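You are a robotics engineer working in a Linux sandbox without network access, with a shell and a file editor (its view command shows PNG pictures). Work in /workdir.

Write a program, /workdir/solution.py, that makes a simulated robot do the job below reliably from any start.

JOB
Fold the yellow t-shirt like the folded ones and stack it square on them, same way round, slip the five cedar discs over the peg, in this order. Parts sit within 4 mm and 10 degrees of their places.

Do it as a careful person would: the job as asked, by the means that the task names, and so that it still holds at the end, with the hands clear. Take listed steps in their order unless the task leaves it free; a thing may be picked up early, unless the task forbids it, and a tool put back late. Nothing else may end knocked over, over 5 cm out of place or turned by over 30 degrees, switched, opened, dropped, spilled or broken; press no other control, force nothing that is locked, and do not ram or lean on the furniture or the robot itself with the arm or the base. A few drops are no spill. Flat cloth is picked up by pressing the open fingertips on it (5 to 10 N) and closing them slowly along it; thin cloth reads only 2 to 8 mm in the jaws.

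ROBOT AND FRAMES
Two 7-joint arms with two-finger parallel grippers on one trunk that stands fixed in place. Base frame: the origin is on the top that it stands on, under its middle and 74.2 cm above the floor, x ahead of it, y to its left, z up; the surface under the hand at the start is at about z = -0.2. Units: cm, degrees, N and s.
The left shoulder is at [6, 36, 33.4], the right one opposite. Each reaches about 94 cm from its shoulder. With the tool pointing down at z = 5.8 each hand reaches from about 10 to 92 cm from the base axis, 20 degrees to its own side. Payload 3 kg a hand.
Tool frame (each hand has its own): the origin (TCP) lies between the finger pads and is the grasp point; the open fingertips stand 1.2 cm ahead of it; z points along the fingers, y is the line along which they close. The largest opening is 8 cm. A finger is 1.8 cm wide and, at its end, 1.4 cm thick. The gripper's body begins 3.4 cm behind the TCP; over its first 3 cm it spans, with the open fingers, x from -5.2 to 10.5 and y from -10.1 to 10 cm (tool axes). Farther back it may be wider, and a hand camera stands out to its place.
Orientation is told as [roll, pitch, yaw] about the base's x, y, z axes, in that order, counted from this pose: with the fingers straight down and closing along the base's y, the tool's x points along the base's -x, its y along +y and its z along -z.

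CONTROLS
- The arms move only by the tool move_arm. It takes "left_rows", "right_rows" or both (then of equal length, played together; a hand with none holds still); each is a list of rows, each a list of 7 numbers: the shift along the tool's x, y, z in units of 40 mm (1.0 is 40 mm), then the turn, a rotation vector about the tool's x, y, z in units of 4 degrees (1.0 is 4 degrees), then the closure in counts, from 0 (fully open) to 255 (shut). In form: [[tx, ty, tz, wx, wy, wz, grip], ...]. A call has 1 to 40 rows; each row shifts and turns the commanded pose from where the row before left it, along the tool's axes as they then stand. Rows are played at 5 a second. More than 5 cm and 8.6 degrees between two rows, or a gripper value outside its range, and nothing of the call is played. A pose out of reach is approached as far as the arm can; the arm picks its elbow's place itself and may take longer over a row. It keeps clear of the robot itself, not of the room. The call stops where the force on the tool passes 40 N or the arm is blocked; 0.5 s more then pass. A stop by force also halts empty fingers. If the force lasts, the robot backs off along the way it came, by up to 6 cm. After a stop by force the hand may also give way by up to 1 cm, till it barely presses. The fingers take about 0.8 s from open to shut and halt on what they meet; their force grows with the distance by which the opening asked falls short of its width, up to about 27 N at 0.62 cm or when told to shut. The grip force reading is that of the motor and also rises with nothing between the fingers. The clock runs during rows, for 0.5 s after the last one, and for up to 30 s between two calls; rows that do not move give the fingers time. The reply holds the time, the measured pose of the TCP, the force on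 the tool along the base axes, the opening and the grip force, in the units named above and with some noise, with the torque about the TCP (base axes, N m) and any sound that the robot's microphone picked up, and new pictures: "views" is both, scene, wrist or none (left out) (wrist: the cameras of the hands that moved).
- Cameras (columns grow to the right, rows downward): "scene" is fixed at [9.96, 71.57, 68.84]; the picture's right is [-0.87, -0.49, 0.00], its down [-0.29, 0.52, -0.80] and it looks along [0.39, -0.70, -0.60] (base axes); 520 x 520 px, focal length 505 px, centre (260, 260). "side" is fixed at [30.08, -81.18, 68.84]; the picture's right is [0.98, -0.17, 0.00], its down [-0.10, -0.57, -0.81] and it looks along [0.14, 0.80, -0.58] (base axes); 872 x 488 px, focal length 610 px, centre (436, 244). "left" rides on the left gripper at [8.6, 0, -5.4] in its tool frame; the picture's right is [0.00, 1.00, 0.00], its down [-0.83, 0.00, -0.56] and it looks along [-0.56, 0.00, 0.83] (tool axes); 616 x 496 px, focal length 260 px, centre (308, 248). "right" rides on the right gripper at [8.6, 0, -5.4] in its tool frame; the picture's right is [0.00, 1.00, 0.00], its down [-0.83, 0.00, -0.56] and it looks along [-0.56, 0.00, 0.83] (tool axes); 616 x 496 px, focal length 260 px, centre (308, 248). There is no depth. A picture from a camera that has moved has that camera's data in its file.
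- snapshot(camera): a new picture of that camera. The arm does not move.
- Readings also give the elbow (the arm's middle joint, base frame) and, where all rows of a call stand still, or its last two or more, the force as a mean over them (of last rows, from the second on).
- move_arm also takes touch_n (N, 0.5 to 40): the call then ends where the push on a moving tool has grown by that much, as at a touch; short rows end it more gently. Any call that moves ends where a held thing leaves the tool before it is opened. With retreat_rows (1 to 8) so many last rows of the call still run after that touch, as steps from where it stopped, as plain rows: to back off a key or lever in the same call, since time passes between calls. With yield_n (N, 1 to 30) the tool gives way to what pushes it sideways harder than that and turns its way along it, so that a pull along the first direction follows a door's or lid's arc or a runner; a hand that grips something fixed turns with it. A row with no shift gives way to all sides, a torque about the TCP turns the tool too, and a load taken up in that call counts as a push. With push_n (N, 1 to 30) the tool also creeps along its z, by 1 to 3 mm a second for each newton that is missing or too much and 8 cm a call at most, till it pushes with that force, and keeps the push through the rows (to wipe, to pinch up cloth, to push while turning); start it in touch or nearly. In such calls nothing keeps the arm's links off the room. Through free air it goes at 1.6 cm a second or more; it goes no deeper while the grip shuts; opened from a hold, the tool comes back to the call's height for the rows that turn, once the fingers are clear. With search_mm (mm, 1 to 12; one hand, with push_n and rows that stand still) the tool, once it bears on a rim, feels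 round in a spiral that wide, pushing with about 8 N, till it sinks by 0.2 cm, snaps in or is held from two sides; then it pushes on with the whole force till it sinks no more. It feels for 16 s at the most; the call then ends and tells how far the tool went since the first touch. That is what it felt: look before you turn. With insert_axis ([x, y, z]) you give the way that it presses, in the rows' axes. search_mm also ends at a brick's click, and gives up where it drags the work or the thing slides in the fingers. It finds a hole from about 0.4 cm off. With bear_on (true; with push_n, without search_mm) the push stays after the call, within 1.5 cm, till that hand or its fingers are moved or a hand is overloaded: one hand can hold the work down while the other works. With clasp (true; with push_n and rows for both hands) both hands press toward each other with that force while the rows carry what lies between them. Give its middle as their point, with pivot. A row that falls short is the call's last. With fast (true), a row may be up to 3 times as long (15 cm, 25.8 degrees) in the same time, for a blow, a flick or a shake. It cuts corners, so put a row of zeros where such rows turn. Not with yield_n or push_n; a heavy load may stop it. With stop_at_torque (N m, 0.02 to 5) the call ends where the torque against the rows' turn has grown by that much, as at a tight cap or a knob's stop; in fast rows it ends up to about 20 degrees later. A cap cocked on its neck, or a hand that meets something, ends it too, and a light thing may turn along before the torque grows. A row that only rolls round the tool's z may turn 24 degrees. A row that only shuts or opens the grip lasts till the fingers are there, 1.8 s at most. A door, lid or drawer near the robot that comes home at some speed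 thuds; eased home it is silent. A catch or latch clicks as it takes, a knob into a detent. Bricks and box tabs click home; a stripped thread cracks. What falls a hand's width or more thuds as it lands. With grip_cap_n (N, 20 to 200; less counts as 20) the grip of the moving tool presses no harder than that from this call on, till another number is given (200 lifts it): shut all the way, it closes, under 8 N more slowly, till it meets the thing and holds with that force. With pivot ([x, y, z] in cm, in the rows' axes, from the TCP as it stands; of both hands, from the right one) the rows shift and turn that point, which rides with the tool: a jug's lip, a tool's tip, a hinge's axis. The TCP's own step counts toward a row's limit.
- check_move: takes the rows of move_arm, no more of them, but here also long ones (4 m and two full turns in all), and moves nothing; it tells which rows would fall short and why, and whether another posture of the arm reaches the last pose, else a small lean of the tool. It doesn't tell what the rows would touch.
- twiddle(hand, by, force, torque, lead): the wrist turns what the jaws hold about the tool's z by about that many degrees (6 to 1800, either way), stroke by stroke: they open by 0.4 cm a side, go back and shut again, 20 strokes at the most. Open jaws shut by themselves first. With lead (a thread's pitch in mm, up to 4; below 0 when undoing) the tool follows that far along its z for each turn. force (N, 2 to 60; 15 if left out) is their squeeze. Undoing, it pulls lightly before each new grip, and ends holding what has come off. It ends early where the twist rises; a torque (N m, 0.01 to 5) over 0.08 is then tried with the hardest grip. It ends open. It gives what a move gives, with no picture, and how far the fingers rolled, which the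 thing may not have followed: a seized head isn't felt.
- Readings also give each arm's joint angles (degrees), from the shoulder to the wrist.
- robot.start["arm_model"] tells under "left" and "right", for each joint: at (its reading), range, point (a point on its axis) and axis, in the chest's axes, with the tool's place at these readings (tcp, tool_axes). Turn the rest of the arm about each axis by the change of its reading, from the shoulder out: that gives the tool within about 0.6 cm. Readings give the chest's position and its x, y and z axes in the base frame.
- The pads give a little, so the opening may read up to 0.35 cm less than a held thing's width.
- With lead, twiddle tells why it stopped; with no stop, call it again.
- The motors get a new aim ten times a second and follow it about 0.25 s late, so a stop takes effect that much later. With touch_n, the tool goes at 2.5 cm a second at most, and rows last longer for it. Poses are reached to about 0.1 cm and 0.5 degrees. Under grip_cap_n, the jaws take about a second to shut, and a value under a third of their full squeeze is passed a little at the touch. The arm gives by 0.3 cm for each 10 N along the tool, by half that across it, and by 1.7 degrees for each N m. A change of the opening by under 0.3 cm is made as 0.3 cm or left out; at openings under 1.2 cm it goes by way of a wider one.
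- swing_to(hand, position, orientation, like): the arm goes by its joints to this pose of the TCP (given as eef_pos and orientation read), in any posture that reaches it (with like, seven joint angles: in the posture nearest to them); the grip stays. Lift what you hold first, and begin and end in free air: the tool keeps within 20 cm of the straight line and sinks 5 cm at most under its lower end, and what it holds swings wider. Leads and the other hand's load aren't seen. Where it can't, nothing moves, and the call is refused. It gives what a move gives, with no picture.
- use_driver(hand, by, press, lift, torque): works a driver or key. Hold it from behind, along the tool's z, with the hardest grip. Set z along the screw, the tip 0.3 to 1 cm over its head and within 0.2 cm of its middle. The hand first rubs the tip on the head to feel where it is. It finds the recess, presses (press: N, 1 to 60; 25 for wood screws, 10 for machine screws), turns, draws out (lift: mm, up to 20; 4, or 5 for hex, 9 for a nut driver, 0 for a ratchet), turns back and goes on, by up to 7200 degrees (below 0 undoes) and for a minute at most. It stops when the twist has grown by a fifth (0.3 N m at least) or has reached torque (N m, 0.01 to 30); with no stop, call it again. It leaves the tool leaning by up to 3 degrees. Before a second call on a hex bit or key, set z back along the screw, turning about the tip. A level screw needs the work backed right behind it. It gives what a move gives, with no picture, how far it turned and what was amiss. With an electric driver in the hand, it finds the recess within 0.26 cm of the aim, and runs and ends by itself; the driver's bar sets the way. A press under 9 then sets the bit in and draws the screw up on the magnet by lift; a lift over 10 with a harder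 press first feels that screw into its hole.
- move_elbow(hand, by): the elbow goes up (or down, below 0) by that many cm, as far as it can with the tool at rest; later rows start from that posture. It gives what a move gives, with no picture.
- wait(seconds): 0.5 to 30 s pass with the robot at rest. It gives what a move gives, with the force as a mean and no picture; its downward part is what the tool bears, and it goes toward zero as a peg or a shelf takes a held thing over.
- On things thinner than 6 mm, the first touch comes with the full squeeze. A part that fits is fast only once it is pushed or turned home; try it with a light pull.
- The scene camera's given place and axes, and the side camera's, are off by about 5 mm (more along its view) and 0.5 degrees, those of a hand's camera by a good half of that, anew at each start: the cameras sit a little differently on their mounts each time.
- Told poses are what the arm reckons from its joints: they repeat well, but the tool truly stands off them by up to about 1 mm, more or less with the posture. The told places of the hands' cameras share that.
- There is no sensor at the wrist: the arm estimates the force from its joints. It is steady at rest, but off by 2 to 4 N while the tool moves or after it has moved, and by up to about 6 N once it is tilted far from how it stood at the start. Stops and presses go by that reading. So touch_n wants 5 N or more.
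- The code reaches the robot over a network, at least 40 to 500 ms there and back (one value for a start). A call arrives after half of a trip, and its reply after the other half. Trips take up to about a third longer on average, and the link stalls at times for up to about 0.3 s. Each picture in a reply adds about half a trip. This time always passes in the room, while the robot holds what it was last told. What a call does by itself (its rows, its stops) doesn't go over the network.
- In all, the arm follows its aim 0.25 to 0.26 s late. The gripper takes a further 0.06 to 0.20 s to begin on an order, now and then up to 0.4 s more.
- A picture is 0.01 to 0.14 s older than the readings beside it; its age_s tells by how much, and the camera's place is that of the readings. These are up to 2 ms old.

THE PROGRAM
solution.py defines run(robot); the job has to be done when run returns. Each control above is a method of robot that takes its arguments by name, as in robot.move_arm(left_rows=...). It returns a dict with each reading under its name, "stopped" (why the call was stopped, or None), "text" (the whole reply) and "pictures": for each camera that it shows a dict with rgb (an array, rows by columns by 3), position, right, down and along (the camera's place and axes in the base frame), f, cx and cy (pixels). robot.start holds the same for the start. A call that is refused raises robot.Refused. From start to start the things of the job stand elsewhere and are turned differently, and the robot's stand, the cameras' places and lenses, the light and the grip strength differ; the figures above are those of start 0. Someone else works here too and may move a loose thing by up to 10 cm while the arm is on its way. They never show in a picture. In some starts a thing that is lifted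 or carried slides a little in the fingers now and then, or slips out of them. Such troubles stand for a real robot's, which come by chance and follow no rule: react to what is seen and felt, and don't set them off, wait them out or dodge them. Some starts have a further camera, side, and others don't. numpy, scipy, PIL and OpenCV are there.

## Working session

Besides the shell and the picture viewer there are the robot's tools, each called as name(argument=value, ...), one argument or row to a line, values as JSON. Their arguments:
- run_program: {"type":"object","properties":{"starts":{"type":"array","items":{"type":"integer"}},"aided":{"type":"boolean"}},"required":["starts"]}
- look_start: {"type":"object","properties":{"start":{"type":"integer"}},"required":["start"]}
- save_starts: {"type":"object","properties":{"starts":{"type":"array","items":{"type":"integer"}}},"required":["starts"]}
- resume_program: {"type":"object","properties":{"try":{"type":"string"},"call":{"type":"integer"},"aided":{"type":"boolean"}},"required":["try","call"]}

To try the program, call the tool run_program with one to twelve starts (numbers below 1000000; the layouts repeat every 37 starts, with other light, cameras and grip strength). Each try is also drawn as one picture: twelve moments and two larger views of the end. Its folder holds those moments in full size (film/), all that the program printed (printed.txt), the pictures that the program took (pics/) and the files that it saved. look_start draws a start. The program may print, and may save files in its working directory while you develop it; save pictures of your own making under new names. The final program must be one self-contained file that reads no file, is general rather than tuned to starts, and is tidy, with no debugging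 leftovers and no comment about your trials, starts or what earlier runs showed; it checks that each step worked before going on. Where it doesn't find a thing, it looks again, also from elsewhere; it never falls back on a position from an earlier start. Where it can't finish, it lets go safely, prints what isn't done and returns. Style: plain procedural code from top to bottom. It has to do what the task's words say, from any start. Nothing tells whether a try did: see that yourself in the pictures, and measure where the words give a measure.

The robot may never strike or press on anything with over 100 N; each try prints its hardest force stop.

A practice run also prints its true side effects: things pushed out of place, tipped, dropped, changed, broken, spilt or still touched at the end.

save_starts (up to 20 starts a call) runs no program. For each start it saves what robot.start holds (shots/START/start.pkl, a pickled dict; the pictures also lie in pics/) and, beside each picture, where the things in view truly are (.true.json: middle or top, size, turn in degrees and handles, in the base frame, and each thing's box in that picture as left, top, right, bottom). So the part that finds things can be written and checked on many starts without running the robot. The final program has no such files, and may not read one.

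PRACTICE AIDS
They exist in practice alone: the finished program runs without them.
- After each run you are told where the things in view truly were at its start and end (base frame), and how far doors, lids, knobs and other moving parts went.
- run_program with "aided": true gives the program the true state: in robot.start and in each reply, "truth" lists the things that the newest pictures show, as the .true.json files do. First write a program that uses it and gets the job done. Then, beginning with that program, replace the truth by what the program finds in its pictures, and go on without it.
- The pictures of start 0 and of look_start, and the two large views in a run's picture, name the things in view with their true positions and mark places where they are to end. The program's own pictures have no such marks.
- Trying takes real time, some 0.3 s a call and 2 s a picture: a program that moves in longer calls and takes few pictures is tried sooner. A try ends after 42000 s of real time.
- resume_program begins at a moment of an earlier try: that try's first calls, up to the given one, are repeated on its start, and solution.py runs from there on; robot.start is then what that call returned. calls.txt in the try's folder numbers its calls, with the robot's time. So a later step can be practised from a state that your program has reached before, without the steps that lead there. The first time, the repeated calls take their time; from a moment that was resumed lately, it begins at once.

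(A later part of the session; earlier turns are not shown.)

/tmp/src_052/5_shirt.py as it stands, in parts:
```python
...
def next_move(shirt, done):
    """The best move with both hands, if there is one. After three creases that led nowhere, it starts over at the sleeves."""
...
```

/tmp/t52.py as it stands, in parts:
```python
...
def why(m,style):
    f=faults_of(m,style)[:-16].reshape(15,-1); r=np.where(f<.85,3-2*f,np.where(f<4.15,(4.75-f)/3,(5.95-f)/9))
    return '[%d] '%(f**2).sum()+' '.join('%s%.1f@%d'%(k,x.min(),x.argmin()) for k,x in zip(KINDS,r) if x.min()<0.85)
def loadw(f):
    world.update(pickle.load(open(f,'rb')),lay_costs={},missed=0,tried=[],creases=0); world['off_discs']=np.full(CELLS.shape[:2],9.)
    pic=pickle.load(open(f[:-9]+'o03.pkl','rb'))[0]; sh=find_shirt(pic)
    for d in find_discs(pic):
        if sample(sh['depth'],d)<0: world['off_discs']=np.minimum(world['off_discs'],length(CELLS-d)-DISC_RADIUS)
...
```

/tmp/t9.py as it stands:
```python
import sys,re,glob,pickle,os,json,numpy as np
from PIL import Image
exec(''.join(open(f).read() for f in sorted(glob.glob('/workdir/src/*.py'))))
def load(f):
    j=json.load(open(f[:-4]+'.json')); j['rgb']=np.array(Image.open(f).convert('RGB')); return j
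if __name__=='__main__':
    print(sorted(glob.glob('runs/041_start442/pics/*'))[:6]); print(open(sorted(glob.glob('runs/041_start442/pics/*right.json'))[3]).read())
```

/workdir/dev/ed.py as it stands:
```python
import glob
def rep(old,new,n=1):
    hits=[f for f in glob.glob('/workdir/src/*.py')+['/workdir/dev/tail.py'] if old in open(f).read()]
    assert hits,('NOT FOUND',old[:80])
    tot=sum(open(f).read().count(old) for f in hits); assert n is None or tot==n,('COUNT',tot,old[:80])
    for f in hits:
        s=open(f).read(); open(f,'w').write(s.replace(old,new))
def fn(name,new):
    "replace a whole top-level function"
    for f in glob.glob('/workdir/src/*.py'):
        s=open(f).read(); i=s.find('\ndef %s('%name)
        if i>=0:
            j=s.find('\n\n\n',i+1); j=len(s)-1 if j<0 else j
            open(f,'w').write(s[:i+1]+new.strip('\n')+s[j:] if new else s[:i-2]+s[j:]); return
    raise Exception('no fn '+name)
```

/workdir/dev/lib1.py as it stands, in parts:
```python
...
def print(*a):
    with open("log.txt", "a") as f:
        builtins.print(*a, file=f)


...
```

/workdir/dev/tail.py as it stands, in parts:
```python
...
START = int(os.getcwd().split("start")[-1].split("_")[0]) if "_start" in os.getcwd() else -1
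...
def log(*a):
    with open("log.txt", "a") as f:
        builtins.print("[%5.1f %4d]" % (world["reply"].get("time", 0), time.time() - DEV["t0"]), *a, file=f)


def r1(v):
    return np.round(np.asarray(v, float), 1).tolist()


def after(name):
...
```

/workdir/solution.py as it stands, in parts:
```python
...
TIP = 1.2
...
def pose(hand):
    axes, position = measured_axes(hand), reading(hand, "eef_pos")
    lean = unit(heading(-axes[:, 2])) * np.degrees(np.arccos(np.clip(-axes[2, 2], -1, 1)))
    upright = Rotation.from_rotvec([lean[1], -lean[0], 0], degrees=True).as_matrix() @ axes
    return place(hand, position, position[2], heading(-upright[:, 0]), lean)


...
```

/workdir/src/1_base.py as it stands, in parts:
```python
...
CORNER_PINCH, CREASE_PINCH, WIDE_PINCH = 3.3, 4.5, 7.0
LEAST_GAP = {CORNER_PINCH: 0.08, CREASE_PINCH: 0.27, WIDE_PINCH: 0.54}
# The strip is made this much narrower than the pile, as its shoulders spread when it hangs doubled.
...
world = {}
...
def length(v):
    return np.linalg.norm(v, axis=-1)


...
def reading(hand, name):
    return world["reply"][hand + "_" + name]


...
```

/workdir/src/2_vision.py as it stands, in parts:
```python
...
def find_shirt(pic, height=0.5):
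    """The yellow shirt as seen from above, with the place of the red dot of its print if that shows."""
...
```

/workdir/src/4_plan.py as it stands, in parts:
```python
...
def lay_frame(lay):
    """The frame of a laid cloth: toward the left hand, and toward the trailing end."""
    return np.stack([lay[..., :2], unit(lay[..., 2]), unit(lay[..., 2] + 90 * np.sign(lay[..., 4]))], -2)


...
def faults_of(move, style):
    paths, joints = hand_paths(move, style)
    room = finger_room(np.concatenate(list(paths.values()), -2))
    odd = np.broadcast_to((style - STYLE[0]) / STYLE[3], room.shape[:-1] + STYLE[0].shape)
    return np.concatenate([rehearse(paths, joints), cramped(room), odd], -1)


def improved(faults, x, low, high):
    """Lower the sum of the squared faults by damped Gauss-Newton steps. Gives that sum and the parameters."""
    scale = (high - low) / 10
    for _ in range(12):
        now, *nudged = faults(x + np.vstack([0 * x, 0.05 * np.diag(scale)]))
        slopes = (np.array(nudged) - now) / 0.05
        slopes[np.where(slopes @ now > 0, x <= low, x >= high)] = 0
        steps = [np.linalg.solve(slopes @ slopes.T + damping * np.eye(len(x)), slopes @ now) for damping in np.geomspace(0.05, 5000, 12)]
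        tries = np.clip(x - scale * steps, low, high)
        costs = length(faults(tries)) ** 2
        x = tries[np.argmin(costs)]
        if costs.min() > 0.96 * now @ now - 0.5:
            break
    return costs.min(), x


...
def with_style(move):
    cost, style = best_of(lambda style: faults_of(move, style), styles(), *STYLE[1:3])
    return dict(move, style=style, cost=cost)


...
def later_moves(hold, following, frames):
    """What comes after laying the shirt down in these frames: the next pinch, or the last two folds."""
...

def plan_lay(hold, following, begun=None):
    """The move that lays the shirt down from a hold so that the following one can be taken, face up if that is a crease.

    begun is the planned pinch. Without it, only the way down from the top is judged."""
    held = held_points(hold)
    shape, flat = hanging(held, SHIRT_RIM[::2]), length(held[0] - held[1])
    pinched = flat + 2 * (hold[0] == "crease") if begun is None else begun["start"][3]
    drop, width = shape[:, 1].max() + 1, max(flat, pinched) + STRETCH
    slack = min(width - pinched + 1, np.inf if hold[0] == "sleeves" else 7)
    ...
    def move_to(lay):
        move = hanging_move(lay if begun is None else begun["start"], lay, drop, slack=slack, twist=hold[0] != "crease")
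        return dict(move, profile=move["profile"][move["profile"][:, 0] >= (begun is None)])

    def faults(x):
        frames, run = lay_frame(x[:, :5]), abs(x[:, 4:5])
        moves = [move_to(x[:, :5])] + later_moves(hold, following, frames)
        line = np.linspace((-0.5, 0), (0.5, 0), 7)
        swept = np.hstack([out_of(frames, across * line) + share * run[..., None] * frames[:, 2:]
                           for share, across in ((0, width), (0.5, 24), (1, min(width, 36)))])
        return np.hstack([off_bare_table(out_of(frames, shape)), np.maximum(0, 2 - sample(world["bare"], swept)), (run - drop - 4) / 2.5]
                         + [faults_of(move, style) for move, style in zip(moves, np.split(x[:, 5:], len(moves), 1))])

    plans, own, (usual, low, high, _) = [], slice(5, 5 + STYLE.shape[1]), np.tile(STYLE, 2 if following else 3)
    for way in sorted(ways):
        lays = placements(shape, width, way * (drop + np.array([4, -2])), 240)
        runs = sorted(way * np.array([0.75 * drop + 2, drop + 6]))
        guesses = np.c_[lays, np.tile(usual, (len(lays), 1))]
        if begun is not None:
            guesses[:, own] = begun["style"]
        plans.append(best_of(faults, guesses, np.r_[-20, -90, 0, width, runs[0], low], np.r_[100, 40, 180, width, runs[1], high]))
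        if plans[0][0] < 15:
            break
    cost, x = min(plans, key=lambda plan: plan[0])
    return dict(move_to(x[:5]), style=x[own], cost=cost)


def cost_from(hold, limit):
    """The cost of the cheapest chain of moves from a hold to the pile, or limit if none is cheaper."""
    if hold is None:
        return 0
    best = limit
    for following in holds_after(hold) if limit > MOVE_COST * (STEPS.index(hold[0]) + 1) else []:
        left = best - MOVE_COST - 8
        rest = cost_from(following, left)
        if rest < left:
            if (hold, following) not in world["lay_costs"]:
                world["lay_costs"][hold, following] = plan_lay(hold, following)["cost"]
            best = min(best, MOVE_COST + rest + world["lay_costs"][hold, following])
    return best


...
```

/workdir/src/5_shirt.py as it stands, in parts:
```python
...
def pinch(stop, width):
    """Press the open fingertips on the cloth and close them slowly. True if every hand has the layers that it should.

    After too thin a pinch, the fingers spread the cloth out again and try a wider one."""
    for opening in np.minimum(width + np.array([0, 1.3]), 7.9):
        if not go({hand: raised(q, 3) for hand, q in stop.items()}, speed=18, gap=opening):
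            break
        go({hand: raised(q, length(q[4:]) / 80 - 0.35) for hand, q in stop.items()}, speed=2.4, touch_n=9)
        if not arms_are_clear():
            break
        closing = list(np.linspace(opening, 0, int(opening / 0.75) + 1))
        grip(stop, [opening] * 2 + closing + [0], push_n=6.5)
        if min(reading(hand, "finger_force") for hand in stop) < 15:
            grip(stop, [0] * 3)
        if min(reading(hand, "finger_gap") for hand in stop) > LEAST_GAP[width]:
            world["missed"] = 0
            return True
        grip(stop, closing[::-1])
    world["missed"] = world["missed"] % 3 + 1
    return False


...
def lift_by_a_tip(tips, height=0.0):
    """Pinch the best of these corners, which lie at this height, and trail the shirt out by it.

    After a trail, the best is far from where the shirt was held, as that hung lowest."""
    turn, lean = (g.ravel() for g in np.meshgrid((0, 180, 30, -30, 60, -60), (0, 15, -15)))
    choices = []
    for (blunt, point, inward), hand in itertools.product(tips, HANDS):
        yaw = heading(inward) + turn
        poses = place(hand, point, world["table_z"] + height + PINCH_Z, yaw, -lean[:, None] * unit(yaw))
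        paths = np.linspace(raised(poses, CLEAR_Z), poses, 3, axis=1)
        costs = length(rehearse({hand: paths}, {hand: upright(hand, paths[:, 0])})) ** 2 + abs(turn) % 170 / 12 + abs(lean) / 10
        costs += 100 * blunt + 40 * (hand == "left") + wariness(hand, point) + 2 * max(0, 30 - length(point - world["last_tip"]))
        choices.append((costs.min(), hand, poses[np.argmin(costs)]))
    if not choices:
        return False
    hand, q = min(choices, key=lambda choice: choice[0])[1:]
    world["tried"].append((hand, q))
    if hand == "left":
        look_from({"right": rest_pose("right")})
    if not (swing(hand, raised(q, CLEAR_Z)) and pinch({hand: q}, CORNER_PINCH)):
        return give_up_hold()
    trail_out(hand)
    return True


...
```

```bash
cd /workdir && grep -h "   pinch True" runs/04[1256]_*/log.txt runs/05[02]_*/log.txt | grep -oE "'(left|right)', [0-9.]+" | awk '{print $2}' | sort -n | tail -12 | tr '\n' ' '; echo; cat > /tmp/t55.py <<'E'
exec(open('/tmp/t52.py').read().split("if __name__=='__main__':\n  for k")[0])
REC=[]
def best_of_many(faults, guesses, low, high):
    t=time.time(); F=faults(guesses); t1=time.time()-t
    ranks={'sq':length(F),'l1':abs(F).sum(1),'clip':length(np.minimum(F,6))}
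    order={k:np.argsort(np.argsort(v)) for k,v in ranks.items()}
    pick=np.flatnonzero(np.min(list(order.values()),0)<14)
    R=[(improved(faults,guesses[i],low,high),i) for i in pick]; R.sort(key=lambda r:r[0][0])
    print('   n',len(guesses),len(pick),'eval %.2f all %.0f'%(t1,time.time()-t),[(int(r[0]),int(r[1][2]),[int(o[i]) for o in order.values()]) for r,i in R[:5]],flush=True)
    return R[0][0]
best_of=best_of_many
for a in sys.argv[1:]:
    f,s,w=a.split(':'); loadw(glob.glob('runs/0*_start%s/world.pkl'%f)[-1]); print(a)
    m=plan_lay(("crease",int(s),int(w)),None)
E
export OMP_NUM_THREADS=1 OPENBLAS_NUM_THREADS=1; (timeout 570 python3 /tmp/t55.py 498:1:1 498:1:-1 498:-1:1 498:-1:-1 495:1:-1 495:-1:-1 > /tmp/a0.txt 2>&1 & timeout 570 python3 /tmp/t55.py 505:1:1 505:1:-1 505:-1:1 505:-1:-1 507:1:-1 507:-1:1 > /tmp/a1.txt 2>&1; wait); cat /tmp/a0.txt /tmp/a1.txt | cut -c1-220
```

```text
0.89 0.89 0.89 0.89 0.89 0.89 0.9 0.9 0.9 0.9 0.92 0.95 
498:1:1
   n 240 20 eval 0.46 all 26 [(40, 132, [17, 10, 10]), (59, 175, [41, 38, 5]), (641, 179, [10, 21, 9]), (1394, 116, [0, 0, 3]), (1511, 124, [11, 15, 22])]
498:1:-1
   n 240 24 eval 0.43 all 36 [(620, 110, [2, 5, 16]), (663, 119, [8, 31, 45]), (681, 111, [17, 6, 3]), (702, 120, [4, 0, 2]), (702, 124, [3, 29, 33])]
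498:-1:1
   n 240 22 eval 0.43 all 26 [(59, 119, [73, 47, 11]), (624, 175, [6, 13, 9]), (709, 179, [66, 42, 13]), (1555, 111, [18, 16, 5]), (2141, 129, [16, 9, 2])]
498:-1:-1
   n 240 22 eval 0.47 all 35 [(646, 96, [19, 11, 8]), (689, 105, [23, 12, 7]), (741, 103, [24, 7, 0]), (766, 105, [12, 4, 2]), (992, 106, [17, 8, 3])]
495:1:-1
   n 240 22 eval 0.46 all 26 [(352, 75, [4, 1, 2]), (359, 74, [23, 17, 10]), (391, 73, [1, 0, 1]), (807, 70, [24, 20, 11]), (937, 84, [6, 9, 14])]
495:-1:-1
   n 240 22 eval 0.43 all 25 [(66, 82, [82, 63, 10]), (74, 75, [8, 10, 45]), (100, 75, [6, 5, 5]), (110, 84, [4, 4, 18]), (118, 73, [5, 6, 24])]
505:1:1
   n 240 22 eval 0.43 all 29 [(109, 143, [45, 31, 0]), (661, 137, [13, 20, 70]), (667, 164, [1, 0, 3]), (979, 131, [8, 9, 29]), (1911, 154, [11, 10, 25])]
505:1:-1
   n 240 23 eval 0.45 all 20 [(134, 70, [45, 21, 12]), (1105, 77, [0, 0, 4]), (1627, 78, [21, 9, 13]), (2509, 116, [4, 4, 19]), (2934, 84, [12, 10, 23])]
505:-1:1
   n 240 24 eval 0.43 all 30 [(526, 153, [2, 3, 27]), (535, 152, [5, 2, 6]), (593, 151, [0, 0, 1]), (1020, 154, [96, 77, 7]), (1294, 128, [11, 20, 87])]
505:-1:-1
   n 240 25 eval 0.43 all 24 [(199, 79, [0, 0, 7]), (260, 78, [3, 1, 3]), (948, 86, [9, 10, 35]), (2017, 107, [10, 7, 14]), (3331, 110, [4, 6, 15])]
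507:1:-1
   n 240 20 eval 0.45 all 20 [(16, 87, [12, 15, 24]), (17, 89, [9, 9, 11]), (144, 92, [8, 8, 19]), (532, 120, [3, 12, 32]), (669, 128, [11, 5, 4])]
507:-1:1
   n 240 23 eval 0.44 all 21 [(299, 124, [8, 6, 14]), (373, 152, [2, 2, 5]), (403, 148, [1, 1, 3]), (450, 138, [0, 0, 2]), (497, 155, [4, 3, 1])]
```

```bash
cd /workdir && cat > /tmp/t56.py <<'E'
exec(open('/tmp/t52.py').read().split("if __name__=='__main__':\n  for k")[0])
S=open('/workdir/src/4_plan.py').read()
s=S[S.index('def plan_lay'):S.index('def cost_from')].replace("    plans, own,","    world['mv']=lambda x:[move_to(x[:5])] + later_moves(hold, following, lay_frame(x[:5]))\n    plans, own,"); exec(s)
bo=best_of
def best_of_many(faults, guesses, low, high):
    if guesses.shape[1]<20: return bo(faults, guesses, low, high)
    F=faults(guesses)
    for i in np.argsort(length(np.minimum(F,6)))[:5]:
        c,x=improved(faults,guesses[i],low,high); M=world['mv'](x)
        print('  ',int(length(F[i])**2),'>',int(c),x[:5].round().astype(int).tolist(),*[why(m,st) for m,st in zip(M,np.split(x[5:],3))],flush=True)
        y=np.hstack([x[:5]]+[with_style(m)['style'] for m in M]); c2,x2=improved(faults,y,low,high); print('        restyled',int(c2))
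    return c,x
best_of=best_of_many
for a in sys.argv[1:]:
    f,s,w=a.split(':'); loadw(glob.glob('runs/0*_start%s/world.pkl'%f)[-1]); print(a)
    m=plan_lay(("crease",int(s),int(w)),None)
E
export OMP_NUM_THREADS=1 OPENBLAS_NUM_THREADS=1; (timeout 570 python3 /tmp/t56.py 498:1:1 498:-1:-1  > /tmp/a0.txt 2>&1 & timeout 570 python3 /tmp/t56.py 505:1:-1 507:1:-1 > /tmp/a1.txt 2>&1; wait); cat /tmp/a0.txt /tmp/a1.txt | cut -c1-250
```

```text
498:1:1
   535407 > 10225 [56, -16, 116, 40, 35] [0]  [0]  [10205] Llim-1.4@13 Lself0.6@11 Rlim-4.8@18 arms-0.9@2
        restyled 91
   536170 > 5231 [62, -11, 127, 40, 33] [9]  [0]  [5200] Llim-3.9@13 Lreach-0.3@14 Lself-0.4@14 arms-3.5@4
        restyled 42
   532529 > 19345 [58, -21, 90, 40, 38] [3]  [0]  [19307] Llim-5.4@13 Lreach-4.0@14 Lself-7.6@14 Rreach-1.8@1 arms-3.0@3
        restyled 7558
   531796 > 1394 [57, -3, 116, 40, 38] [3]  [59] Llim0.8@8 Lhand0.1@12 Ltip0.7@2 [1291] Llim-0.5@14 Lself-1.0@12 Rlim-1.4@4 arms-0.8@4
        restyled 275
   537110 > 6546 [61, -20, 106, 40, 31] [0]  [0]  [6532] Llim-3.7@13 Lreach0.4@0 Lself-2.6@15 arms-0.4@2
        restyled 354
498:-1:-1
   66852 > 741 [50, -29, 103, 40, 31] [18] Lreach0.3@3 [0]  [702] Llim-1.1@13 Lself0.5@11 arms-1.3@5
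        restyled 703
   63532 > 1157571 [57, -32, 100, 40, 32] [5]  [0]  [1157548] Llim-34.2@13 Lself-10.4@13 arms-0.3@5
        restyled 990994
   64875 > 766 [51, -29, 105, 40, 30] [1]  [0]  [746] Llim-0.7@13 Lself0.6@11 arms-1.8@5
        restyled 695
   66269 > 992 [55, -28, 107, 40, 34] [21] arms0.3@0 [0]  [956] Llim-1.1@13 arms-2.0@5
        restyled 779
   64082 > 2679 [49, -33, 97, 40, 31] [9] arms0.6@0 [1]  [2657] Llim-1.9@13 Lself0.1@14 arms-3.6@5
        restyled 594
505:1:-1
   43177 > 411754 [28, -38, 79, 40, -36] [506] Llim-0.9@0 Lreach0.2@0 Lhand-1.3@6 [171] Lhand-0.3@11 [411054] Llim-21.8@8 Lpole-3.9@6 Rreach-0.8@14 arms-3.1@16
        restyled 126
   30538 > 9907 [28, -40, 84, 40, -38] [1008] Llim-2.9@0 [30] Lhand0.3@12 [8851] Llim-4.4@3 Lreach-2.2@4 arms-2.5@0
        restyled 77
   177952 > 32557 [27, -39, 86, 40, -34] [158] Llim-0.7@0 Lhand0.6@6 [8440] Llim-5.6@14 Lreach-1.6@14 Lhand-2.1@11 [23925] Llim-4.6@2 Lreach-2.6@13 Rhand-1.3@16 arms-4.2@18
        restyled 3900
   89529 > 26154 [22, -42, 92, 40, -30] [45] Rlim0.6@6 arms0.3@7 [856] Lhand-1.4@2 [25224] Llim-6.6@2 Lreach-4.1@4 Lpole0.5@2 Rbent0.7@2 arms-5.8@4
        restyled 21334
   23613 > 1105 [31, -38, 77, 40, -32] [892] Llim-2.6@0 [67] Llim-0.2@14 Lhand0.7@2 [120] Llim0.3@2 arms-0.3@4
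        restyled 99
507:1:-1
   17672 > 1206 [30, -36, 121, 40, -26] [24] arms0.3@6 [191] Lhand0.0@2 Ltip-0.7@2 [907] Llim-0.6@4 arms-1.2@0
        restyled 744
   20871 > 9833 [25, -40, 73, 40, -30] [808] Lreach-2.2@0 Rlim-0.6@8 [48] Rlim-0.1@8 [8956] Llim-2.8@2 arms-3.9@0
        restyled 64
   81512 > 546930 [33, -39, 93, 40, -37] [435120] Llim0.5@0 Lreach-1.5@0 Rlim-30.2@8 Rreach-4.3@0 Rself-2.9@8 [9468] Lhand-6.5@2 [102333] Llim-10.0@17 Lreach-18.7@18 arms-1.0@0
        restyled 27
   11619 > 928 [33, -36, 107, 40, -38] [5]  [501] Lhand-1.4@2 Ltip-0.1@2 [307] Llim-0.8@4 arms0.0@5
        restyled 73
   15141 > 669 [32, -35, 128, 40, -29] [78] Lpole0.2@8 arms0.0@6 [273] Lhand-0.2@2 Ltip-0.8@2 [177] Llim0.3@4 arms-0.2@5
        restyled 466
```

```bash
cd /workdir && cat > /tmp/e2.py <<'E'
exec(open('/workdir/dev/ed.py').read())
rep('''        tries = np.clip(x - scale * steps, low, high)
''','''        tries = np.clip(np.vstack([x, x - scale * steps]), low, high)
''')
fn('best_of','''
def cheapest(choices):
    return min(choices, key=lambda choice: choice[0])


def best_of(faults, guesses, low, high, mended=None):
    """Improve the best few guesses that differ, until one is good enough. mended makes a new guess from one that got stuck."""
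    costs, found = length(np.minimum(faults(guesses), 15)), []
    for enough in (5, 12, 25, 50, np.inf):
        guess = guesses[np.argmin(costs)]
        costs[length((guesses - guess) / (high - low + 1)) < 0.15] = np.inf
        found.append(improved(faults, guess, low, high))
        if mended and cheapest(found)[0] > 25:
            found.append(improved(faults, mended(found[-1][1]), low, high))
        if cheapest(found)[0] < enough:
            break
    return cheapest(found)
''')
rep('''    def faults(x):
        frames, run = lay_frame(x[:, :5]), abs(x[:, 4:5])
        moves = [move_to(x[:, :5])] + later_moves(hold, following, frames)
''','''    def styled_moves(x):
        moves = [move_to(x[..., :5])] + later_moves(hold, following, lay_frame(x[..., :5]))
        return zip(moves, np.split(x[..., 5:], len(moves), -1))

    def restyled(x):
        return np.hstack([x[:5]] + [style if length(faults_of(move, style)) < 4 else with_style(move)["style"]
                                    for move, style in styled_moves(x)])

    def faults(x):
        frames, run = lay_frame(x[:, :5]), abs(x[:, 4:5])
''')
rep('''+ [faults_of(move, style) for move, style in zip(moves, np.split(x[:, 5:], len(moves), 1))])''','''+ [faults_of(move, style) for move, style in styled_moves(x)])''')
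rep('''        plans.append(best_of(faults, guesses, np.r_[-20, -90, 0, width, runs[0], low], np.r_[100, 40, 180, width, runs[1], high]))
''','''        bounds = np.r_[-20, -90, 0, width, runs[0], low], np.r_[100, 40, 190, width, runs[1], high]
        plans.append(best_of(faults, guesses, *bounds, restyled))
''')
rep('''    cost, x = min(plans, key=lambda plan: plan[0])''','''    cost, x = cheapest(plans)''')
rep('''min(choices, key=lambda choice: choice[0])[1:]''','''cheapest(choices)[1:]''')
rep('''        if min(reading(hand, "finger_gap") for hand in stop) > LEAST_GAP[width]:''','''        if all(LEAST_GAP[width] < reading(hand, "finger_gap") < THICKEST_CLOTH for hand in stop):''')
rep('''LEAST_GAP = {CORNER_PINCH: 0.08, CREASE_PINCH: 0.27, WIDE_PINCH: 0.54}''','''LEAST_GAP, THICKEST_CLOTH = {CORNER_PINCH: 0.08, CREASE_PINCH: 0.27, WIDE_PINCH: 0.54}, 1.4''')
E
python3 /tmp/e2.py; cat > /tmp/t54.py <<'E'
exec(open('/tmp/t52.py').read().split("if __name__=='__main__':\n  for k")[0])
S=open('/workdir/src/4_plan.py').read()
def cut(a,b): return S[S.index('def '+a):S.index('def '+b)]
V={'15':[], '6':[('(guesses), 15)','(guesses), 6)')],'60':[('(guesses), 15)','(guesses), 60)')]}
for f in sys.argv[1:]:
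  for name,reps in V.items():
    s=cut('improved','cost_from')
    for a,b in reps:
        assert a in s,a; s=s.replace(a,b)
    exec(s); loadw(glob.glob('runs/0*_start%s/world.pkl'%f)[-1]); t=time.time()
    P=[(plan_lay(("crease",s,w),None),("crease",s,w)) for s in (1,-1) for w in (1,-1)]
    m,h=min(P,key=lambda p:p[0]['cost'])
    print(f,name,[int(p[0]['cost']) for p in P],m['lay'].round().tolist(),'%.0fs'%(time.time()-t),flush=True)
E
export OMP_NUM_THREADS=1 OPENBLAS_NUM_THREADS=1; (timeout 1200 python3 /tmp/t54.py 498 495 509 > /tmp/a0.txt 2>&1 & timeout 1200 python3 /tmp/t54.py 505 468 507 > /tmp/a1.txt 2>&1; wait); cat /tmp/a0.txt /tmp/a1.txt | sed 's/\.0//g'| cut -c1-200
```

```text
Still running in the background as job /tmp/bash_jobs.1000/ec062260df00 (pid 17221).
```

```bash
cat /tmp/bash_jobs.1000/ec062260df00/stdout /tmp/bash_jobs.1000/ec062260df00/stderr
```

```text
498 15 [30, 632, 57, 712] [61, -5, 129, 40, 37] 86s
498 6 [35, 638, 51, 712] [50, -6, 181, 40, 31] 85s
498 60 [44, 560, 58, 680] [65, -10, 126, 40, 37] 88s
495 15 [16143, 336, 72982, 85] [47, -41, 77, 40, 32] 83s
495 6 [16132, 366, 5181, 76] [48, -41, 76, 40, 32] 81s
495 60 [12864, 381, 4169, 88] [47, -41, 77, 40, 32] 82s
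509 15 [526, 124, 1040, 27] [52, -36, 87, 40, 35] 85s
509 6 [526, 132, 1334, 25] [52, -38, 82, 40, 34] 81s
509 60 [354, 132, 1083, 25] [52, -38, 82, 40, 34] 80s
505 15 [250, 93, 489, 138] [32, -38, 75, 40, -34] 76s
505 6 [250, 93, 486, 3025] [32, -38, 75, 40, -34] 79s
505 60 [251, 93, 488, 127] [32, -38, 76, 40, -34] 89s
468 15 [418, 1992, 460, 133] [48, -40, 80, 40, 31] 81s
468 6 [418, 1989, 460, 135] [48, -40, 80, 40, 31] 83s
468 60 [154, 115, 392, 101] [48, -41, 76, 40, 27] 83s
507 15 [51, 53, 383, 20] [52, -37, 84, 40, 34] 64s
507 6 [60, 86, 416, 20] [52, -37, 84, 40, 34] 58s
507 60 [35, 34, 323, 26] [53, -36, 88, 40, 36] 71s
```

```bash
cd /workdir && sed -i 's/np.minimum(faults(guesses), 15)/np.minimum(faults(guesses), 60)/' src/4_plan.py && cat > /tmp/t57.py <<'E'
exec(open('/tmp/t52.py').read().split("if __name__=='__main__':\n  for k")[0])
for x in sys.argv[1:]:
  r,s,ns=x.split(':'); d='/workdir/runs/%s_start%s'%(r,s); loadw(d+'/world.pkl')
  for n in ns.split(','):
    t=time.time(); sh=find_shirt(pickle.load(open(d+'/o%02d.pkl'%int(n),'rb'))[0])
    m=next_move(sh,[]); o=pickle.load(open(d+'/m%02d.pkl'%int(n),'rb'))
    print(s,n,o['hold'],round(o['cost']),o['lay'].round(),'->',m and (m['hold'],round(m['cost']),m['lay'].round().tolist(),why(m,m['style'])),'%.0fs'%(time.time()-t),len(world['lay_costs']),flush=True)
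E
export OMP_NUM_THREADS=1 OPENBLAS_NUM_THREADS=1; (timeout 570 python3 /tmp/t57.py 052:505:3,5,6,10 > /tmp/a0.txt 2>&1 & timeout 570 python3 /tmp/t57.py 050:481:3,4,5 052:495:4,5,6 > /tmp/a1.txt 2>&1; wait); cat /tmp/a0.txt /tmp/a1.txt | sed 's/\.0//g'| cut -c1-200
```

```text
505 3 ('sleeves', 1, 1) 9 [ 17. -48.  91.  51. -33.] -> (('sleeves', 1, 1), 9, [17, -48, 91, 51, -33], '[5] ') 341s 28
505 5 ('edge', -1, -1) 20 [ 52. -43.  89.  39.  36.] -> (('edge', 1, -1), 22, [21, -41, 92, 39, -43], '[7] ') 11s 28
505 6 ('edge', 1, -1) 68 [ 19. -43.  96.  39. -33.] -> (('edge', 1, -1), 69, [20, -44, 97, 39, -36], '[49] Llim0.6@2 Lhand0.1@2') 26s 28
505 10 ('crease', -1, -1) 185 [ 48. -38.  87.  41.  32.] -> (('crease', -1, -1), 129, [47, -41, 78, 41, 31], '[16] Lhand0.5@2') 27s 28
481 3 ('sleeves', 1, 1) 0 [ 39. -29. 138.  51. -33.] -> (('sleeves', 1, 1), 0, [39, -29, 138, 51, -33], '[0] ') 15s 6
481 4 ('diagonal', 1, 1) 0 [ 40. -28. 140.  52. -32.] -> (('diagonal', 1, 1), 0, [40, -30, 135, 52, -32], '[0] ') 4s 6
481 5 ('sleeves', 1, 1) 0 [ 39. -31. 135.  51. -33.] -> (('sleeves', 1, 1), 0, [39, -31, 134, 51, -33], '[0] ') 1s 6
495 4 ('edge', -1, -1) 69 [ 47. -39.  83.  39.  31.] -> (('edge', -1, -1), 56, [46, -44, 81, 39, 31], '[13] Ltip0.7@2') 112s 6
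495 5 ('edge', 1, -1) 282 [ 15. -41.  80.  39. -35.] -> (('edge', 1, -1), 249, [15, -41, 80, 39, -41], '[184] Lhand0.1@2 Rlim0.7@1 Rbent-0.6@2') 71s 6
495 6 ('crease', -1, -1) 71 [ 48. -39.  83.  42.  31.] -> (('crease', -1, -1), 99, [47, -42, 74, 42, 29], '[10] ') 53s 6
```

```bash
cd /workdir && cat dev/mk.sh && cat > dev/r14.py <<'E'


_lower = lower_to_disc


def lower_to_disc(hand, q, opening):
    return _lower(hand, q, 6.6 if START in (525, 526) else opening)


after("close_on_disc")(lambda out, hand: log("   close_on_disc", out, reading(hand, "finger_gap"), r1(pose(hand)[2] - TIP - world["table_z"])))
E
dev/mk.sh dev/r14.py; tail -12 solution.py; python3 -m pyflakes solution.py 2>/dev/null | head; python3 -c "
import importlib.util as u; s=u.spec_from_file_location('s','/workdir/solution.py'); m=u.module_from_spec(s); s.loader.exec_module(m); print('ok')"; grep -n "lower_to_disc\|def why" -A2 dev/tail.py | head -20
```

```text
#!/bin/sh
# usage: mk.sh [extra files]   (dev build);  mk.sh final
cd /workdir
if [ "$1" = final ]; then cat src/*.py > solution.py; else cat src/*.py dev/tail.py "$@" > solution.py; fi
python3 -c "import ast;ast.parse(open('solution.py').read())" && wc -l solution.py
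1917 solution.py
def remarks(r):
    return [l.replace("out of reach, approached as far as the arm can", "short").split("; the commanded")[0][:150] for l in r["text"].split("\n") if not l.startswith(("left_", "right_", "chest", "time")) and "so far" not in l[:40] and "changed by as much as was asked" not in l and "joints allow a turn" not in l]


_lower = lower_to_disc


def lower_to_disc(hand, q, opening):
    return _lower(hand, q, 6.6 if START in (525, 526) else opening)


after("close_on_disc")(lambda out, hand: log("   close_on_disc", out, reading(hand, "finger_gap"), r1(pose(hand)[2] - TIP - world["table_z"])))
ok
142:def why(m):
143-    f = faults_of(m, m['style'])[:-16].reshape(15, -1); r = np.where(f < .85, 3 - 2 * f, (4.75 - f) / 3)
144-    return ' '.join('%s%.1f@%d' % (k, x.min(), x.argmin()) for k, x in zip(KINDS, r) if x.min() < 1.3)
--
186:after("lower_to_disc")(lambda out, h, *a: log("   lower %.2f" % out, a[1], r1(pose(h)), DEV.pop("short", ""), DEV.pop("why", "")))
187-for _n in ("fetch_disc", "grip_centred", "slip_over_peg", "thread_discs"):
188-    after(_n)(lambda out, *a, _n=_n: log("  ", _n, out, [reading(h, "finger_gap") for h in HANDS]))
```

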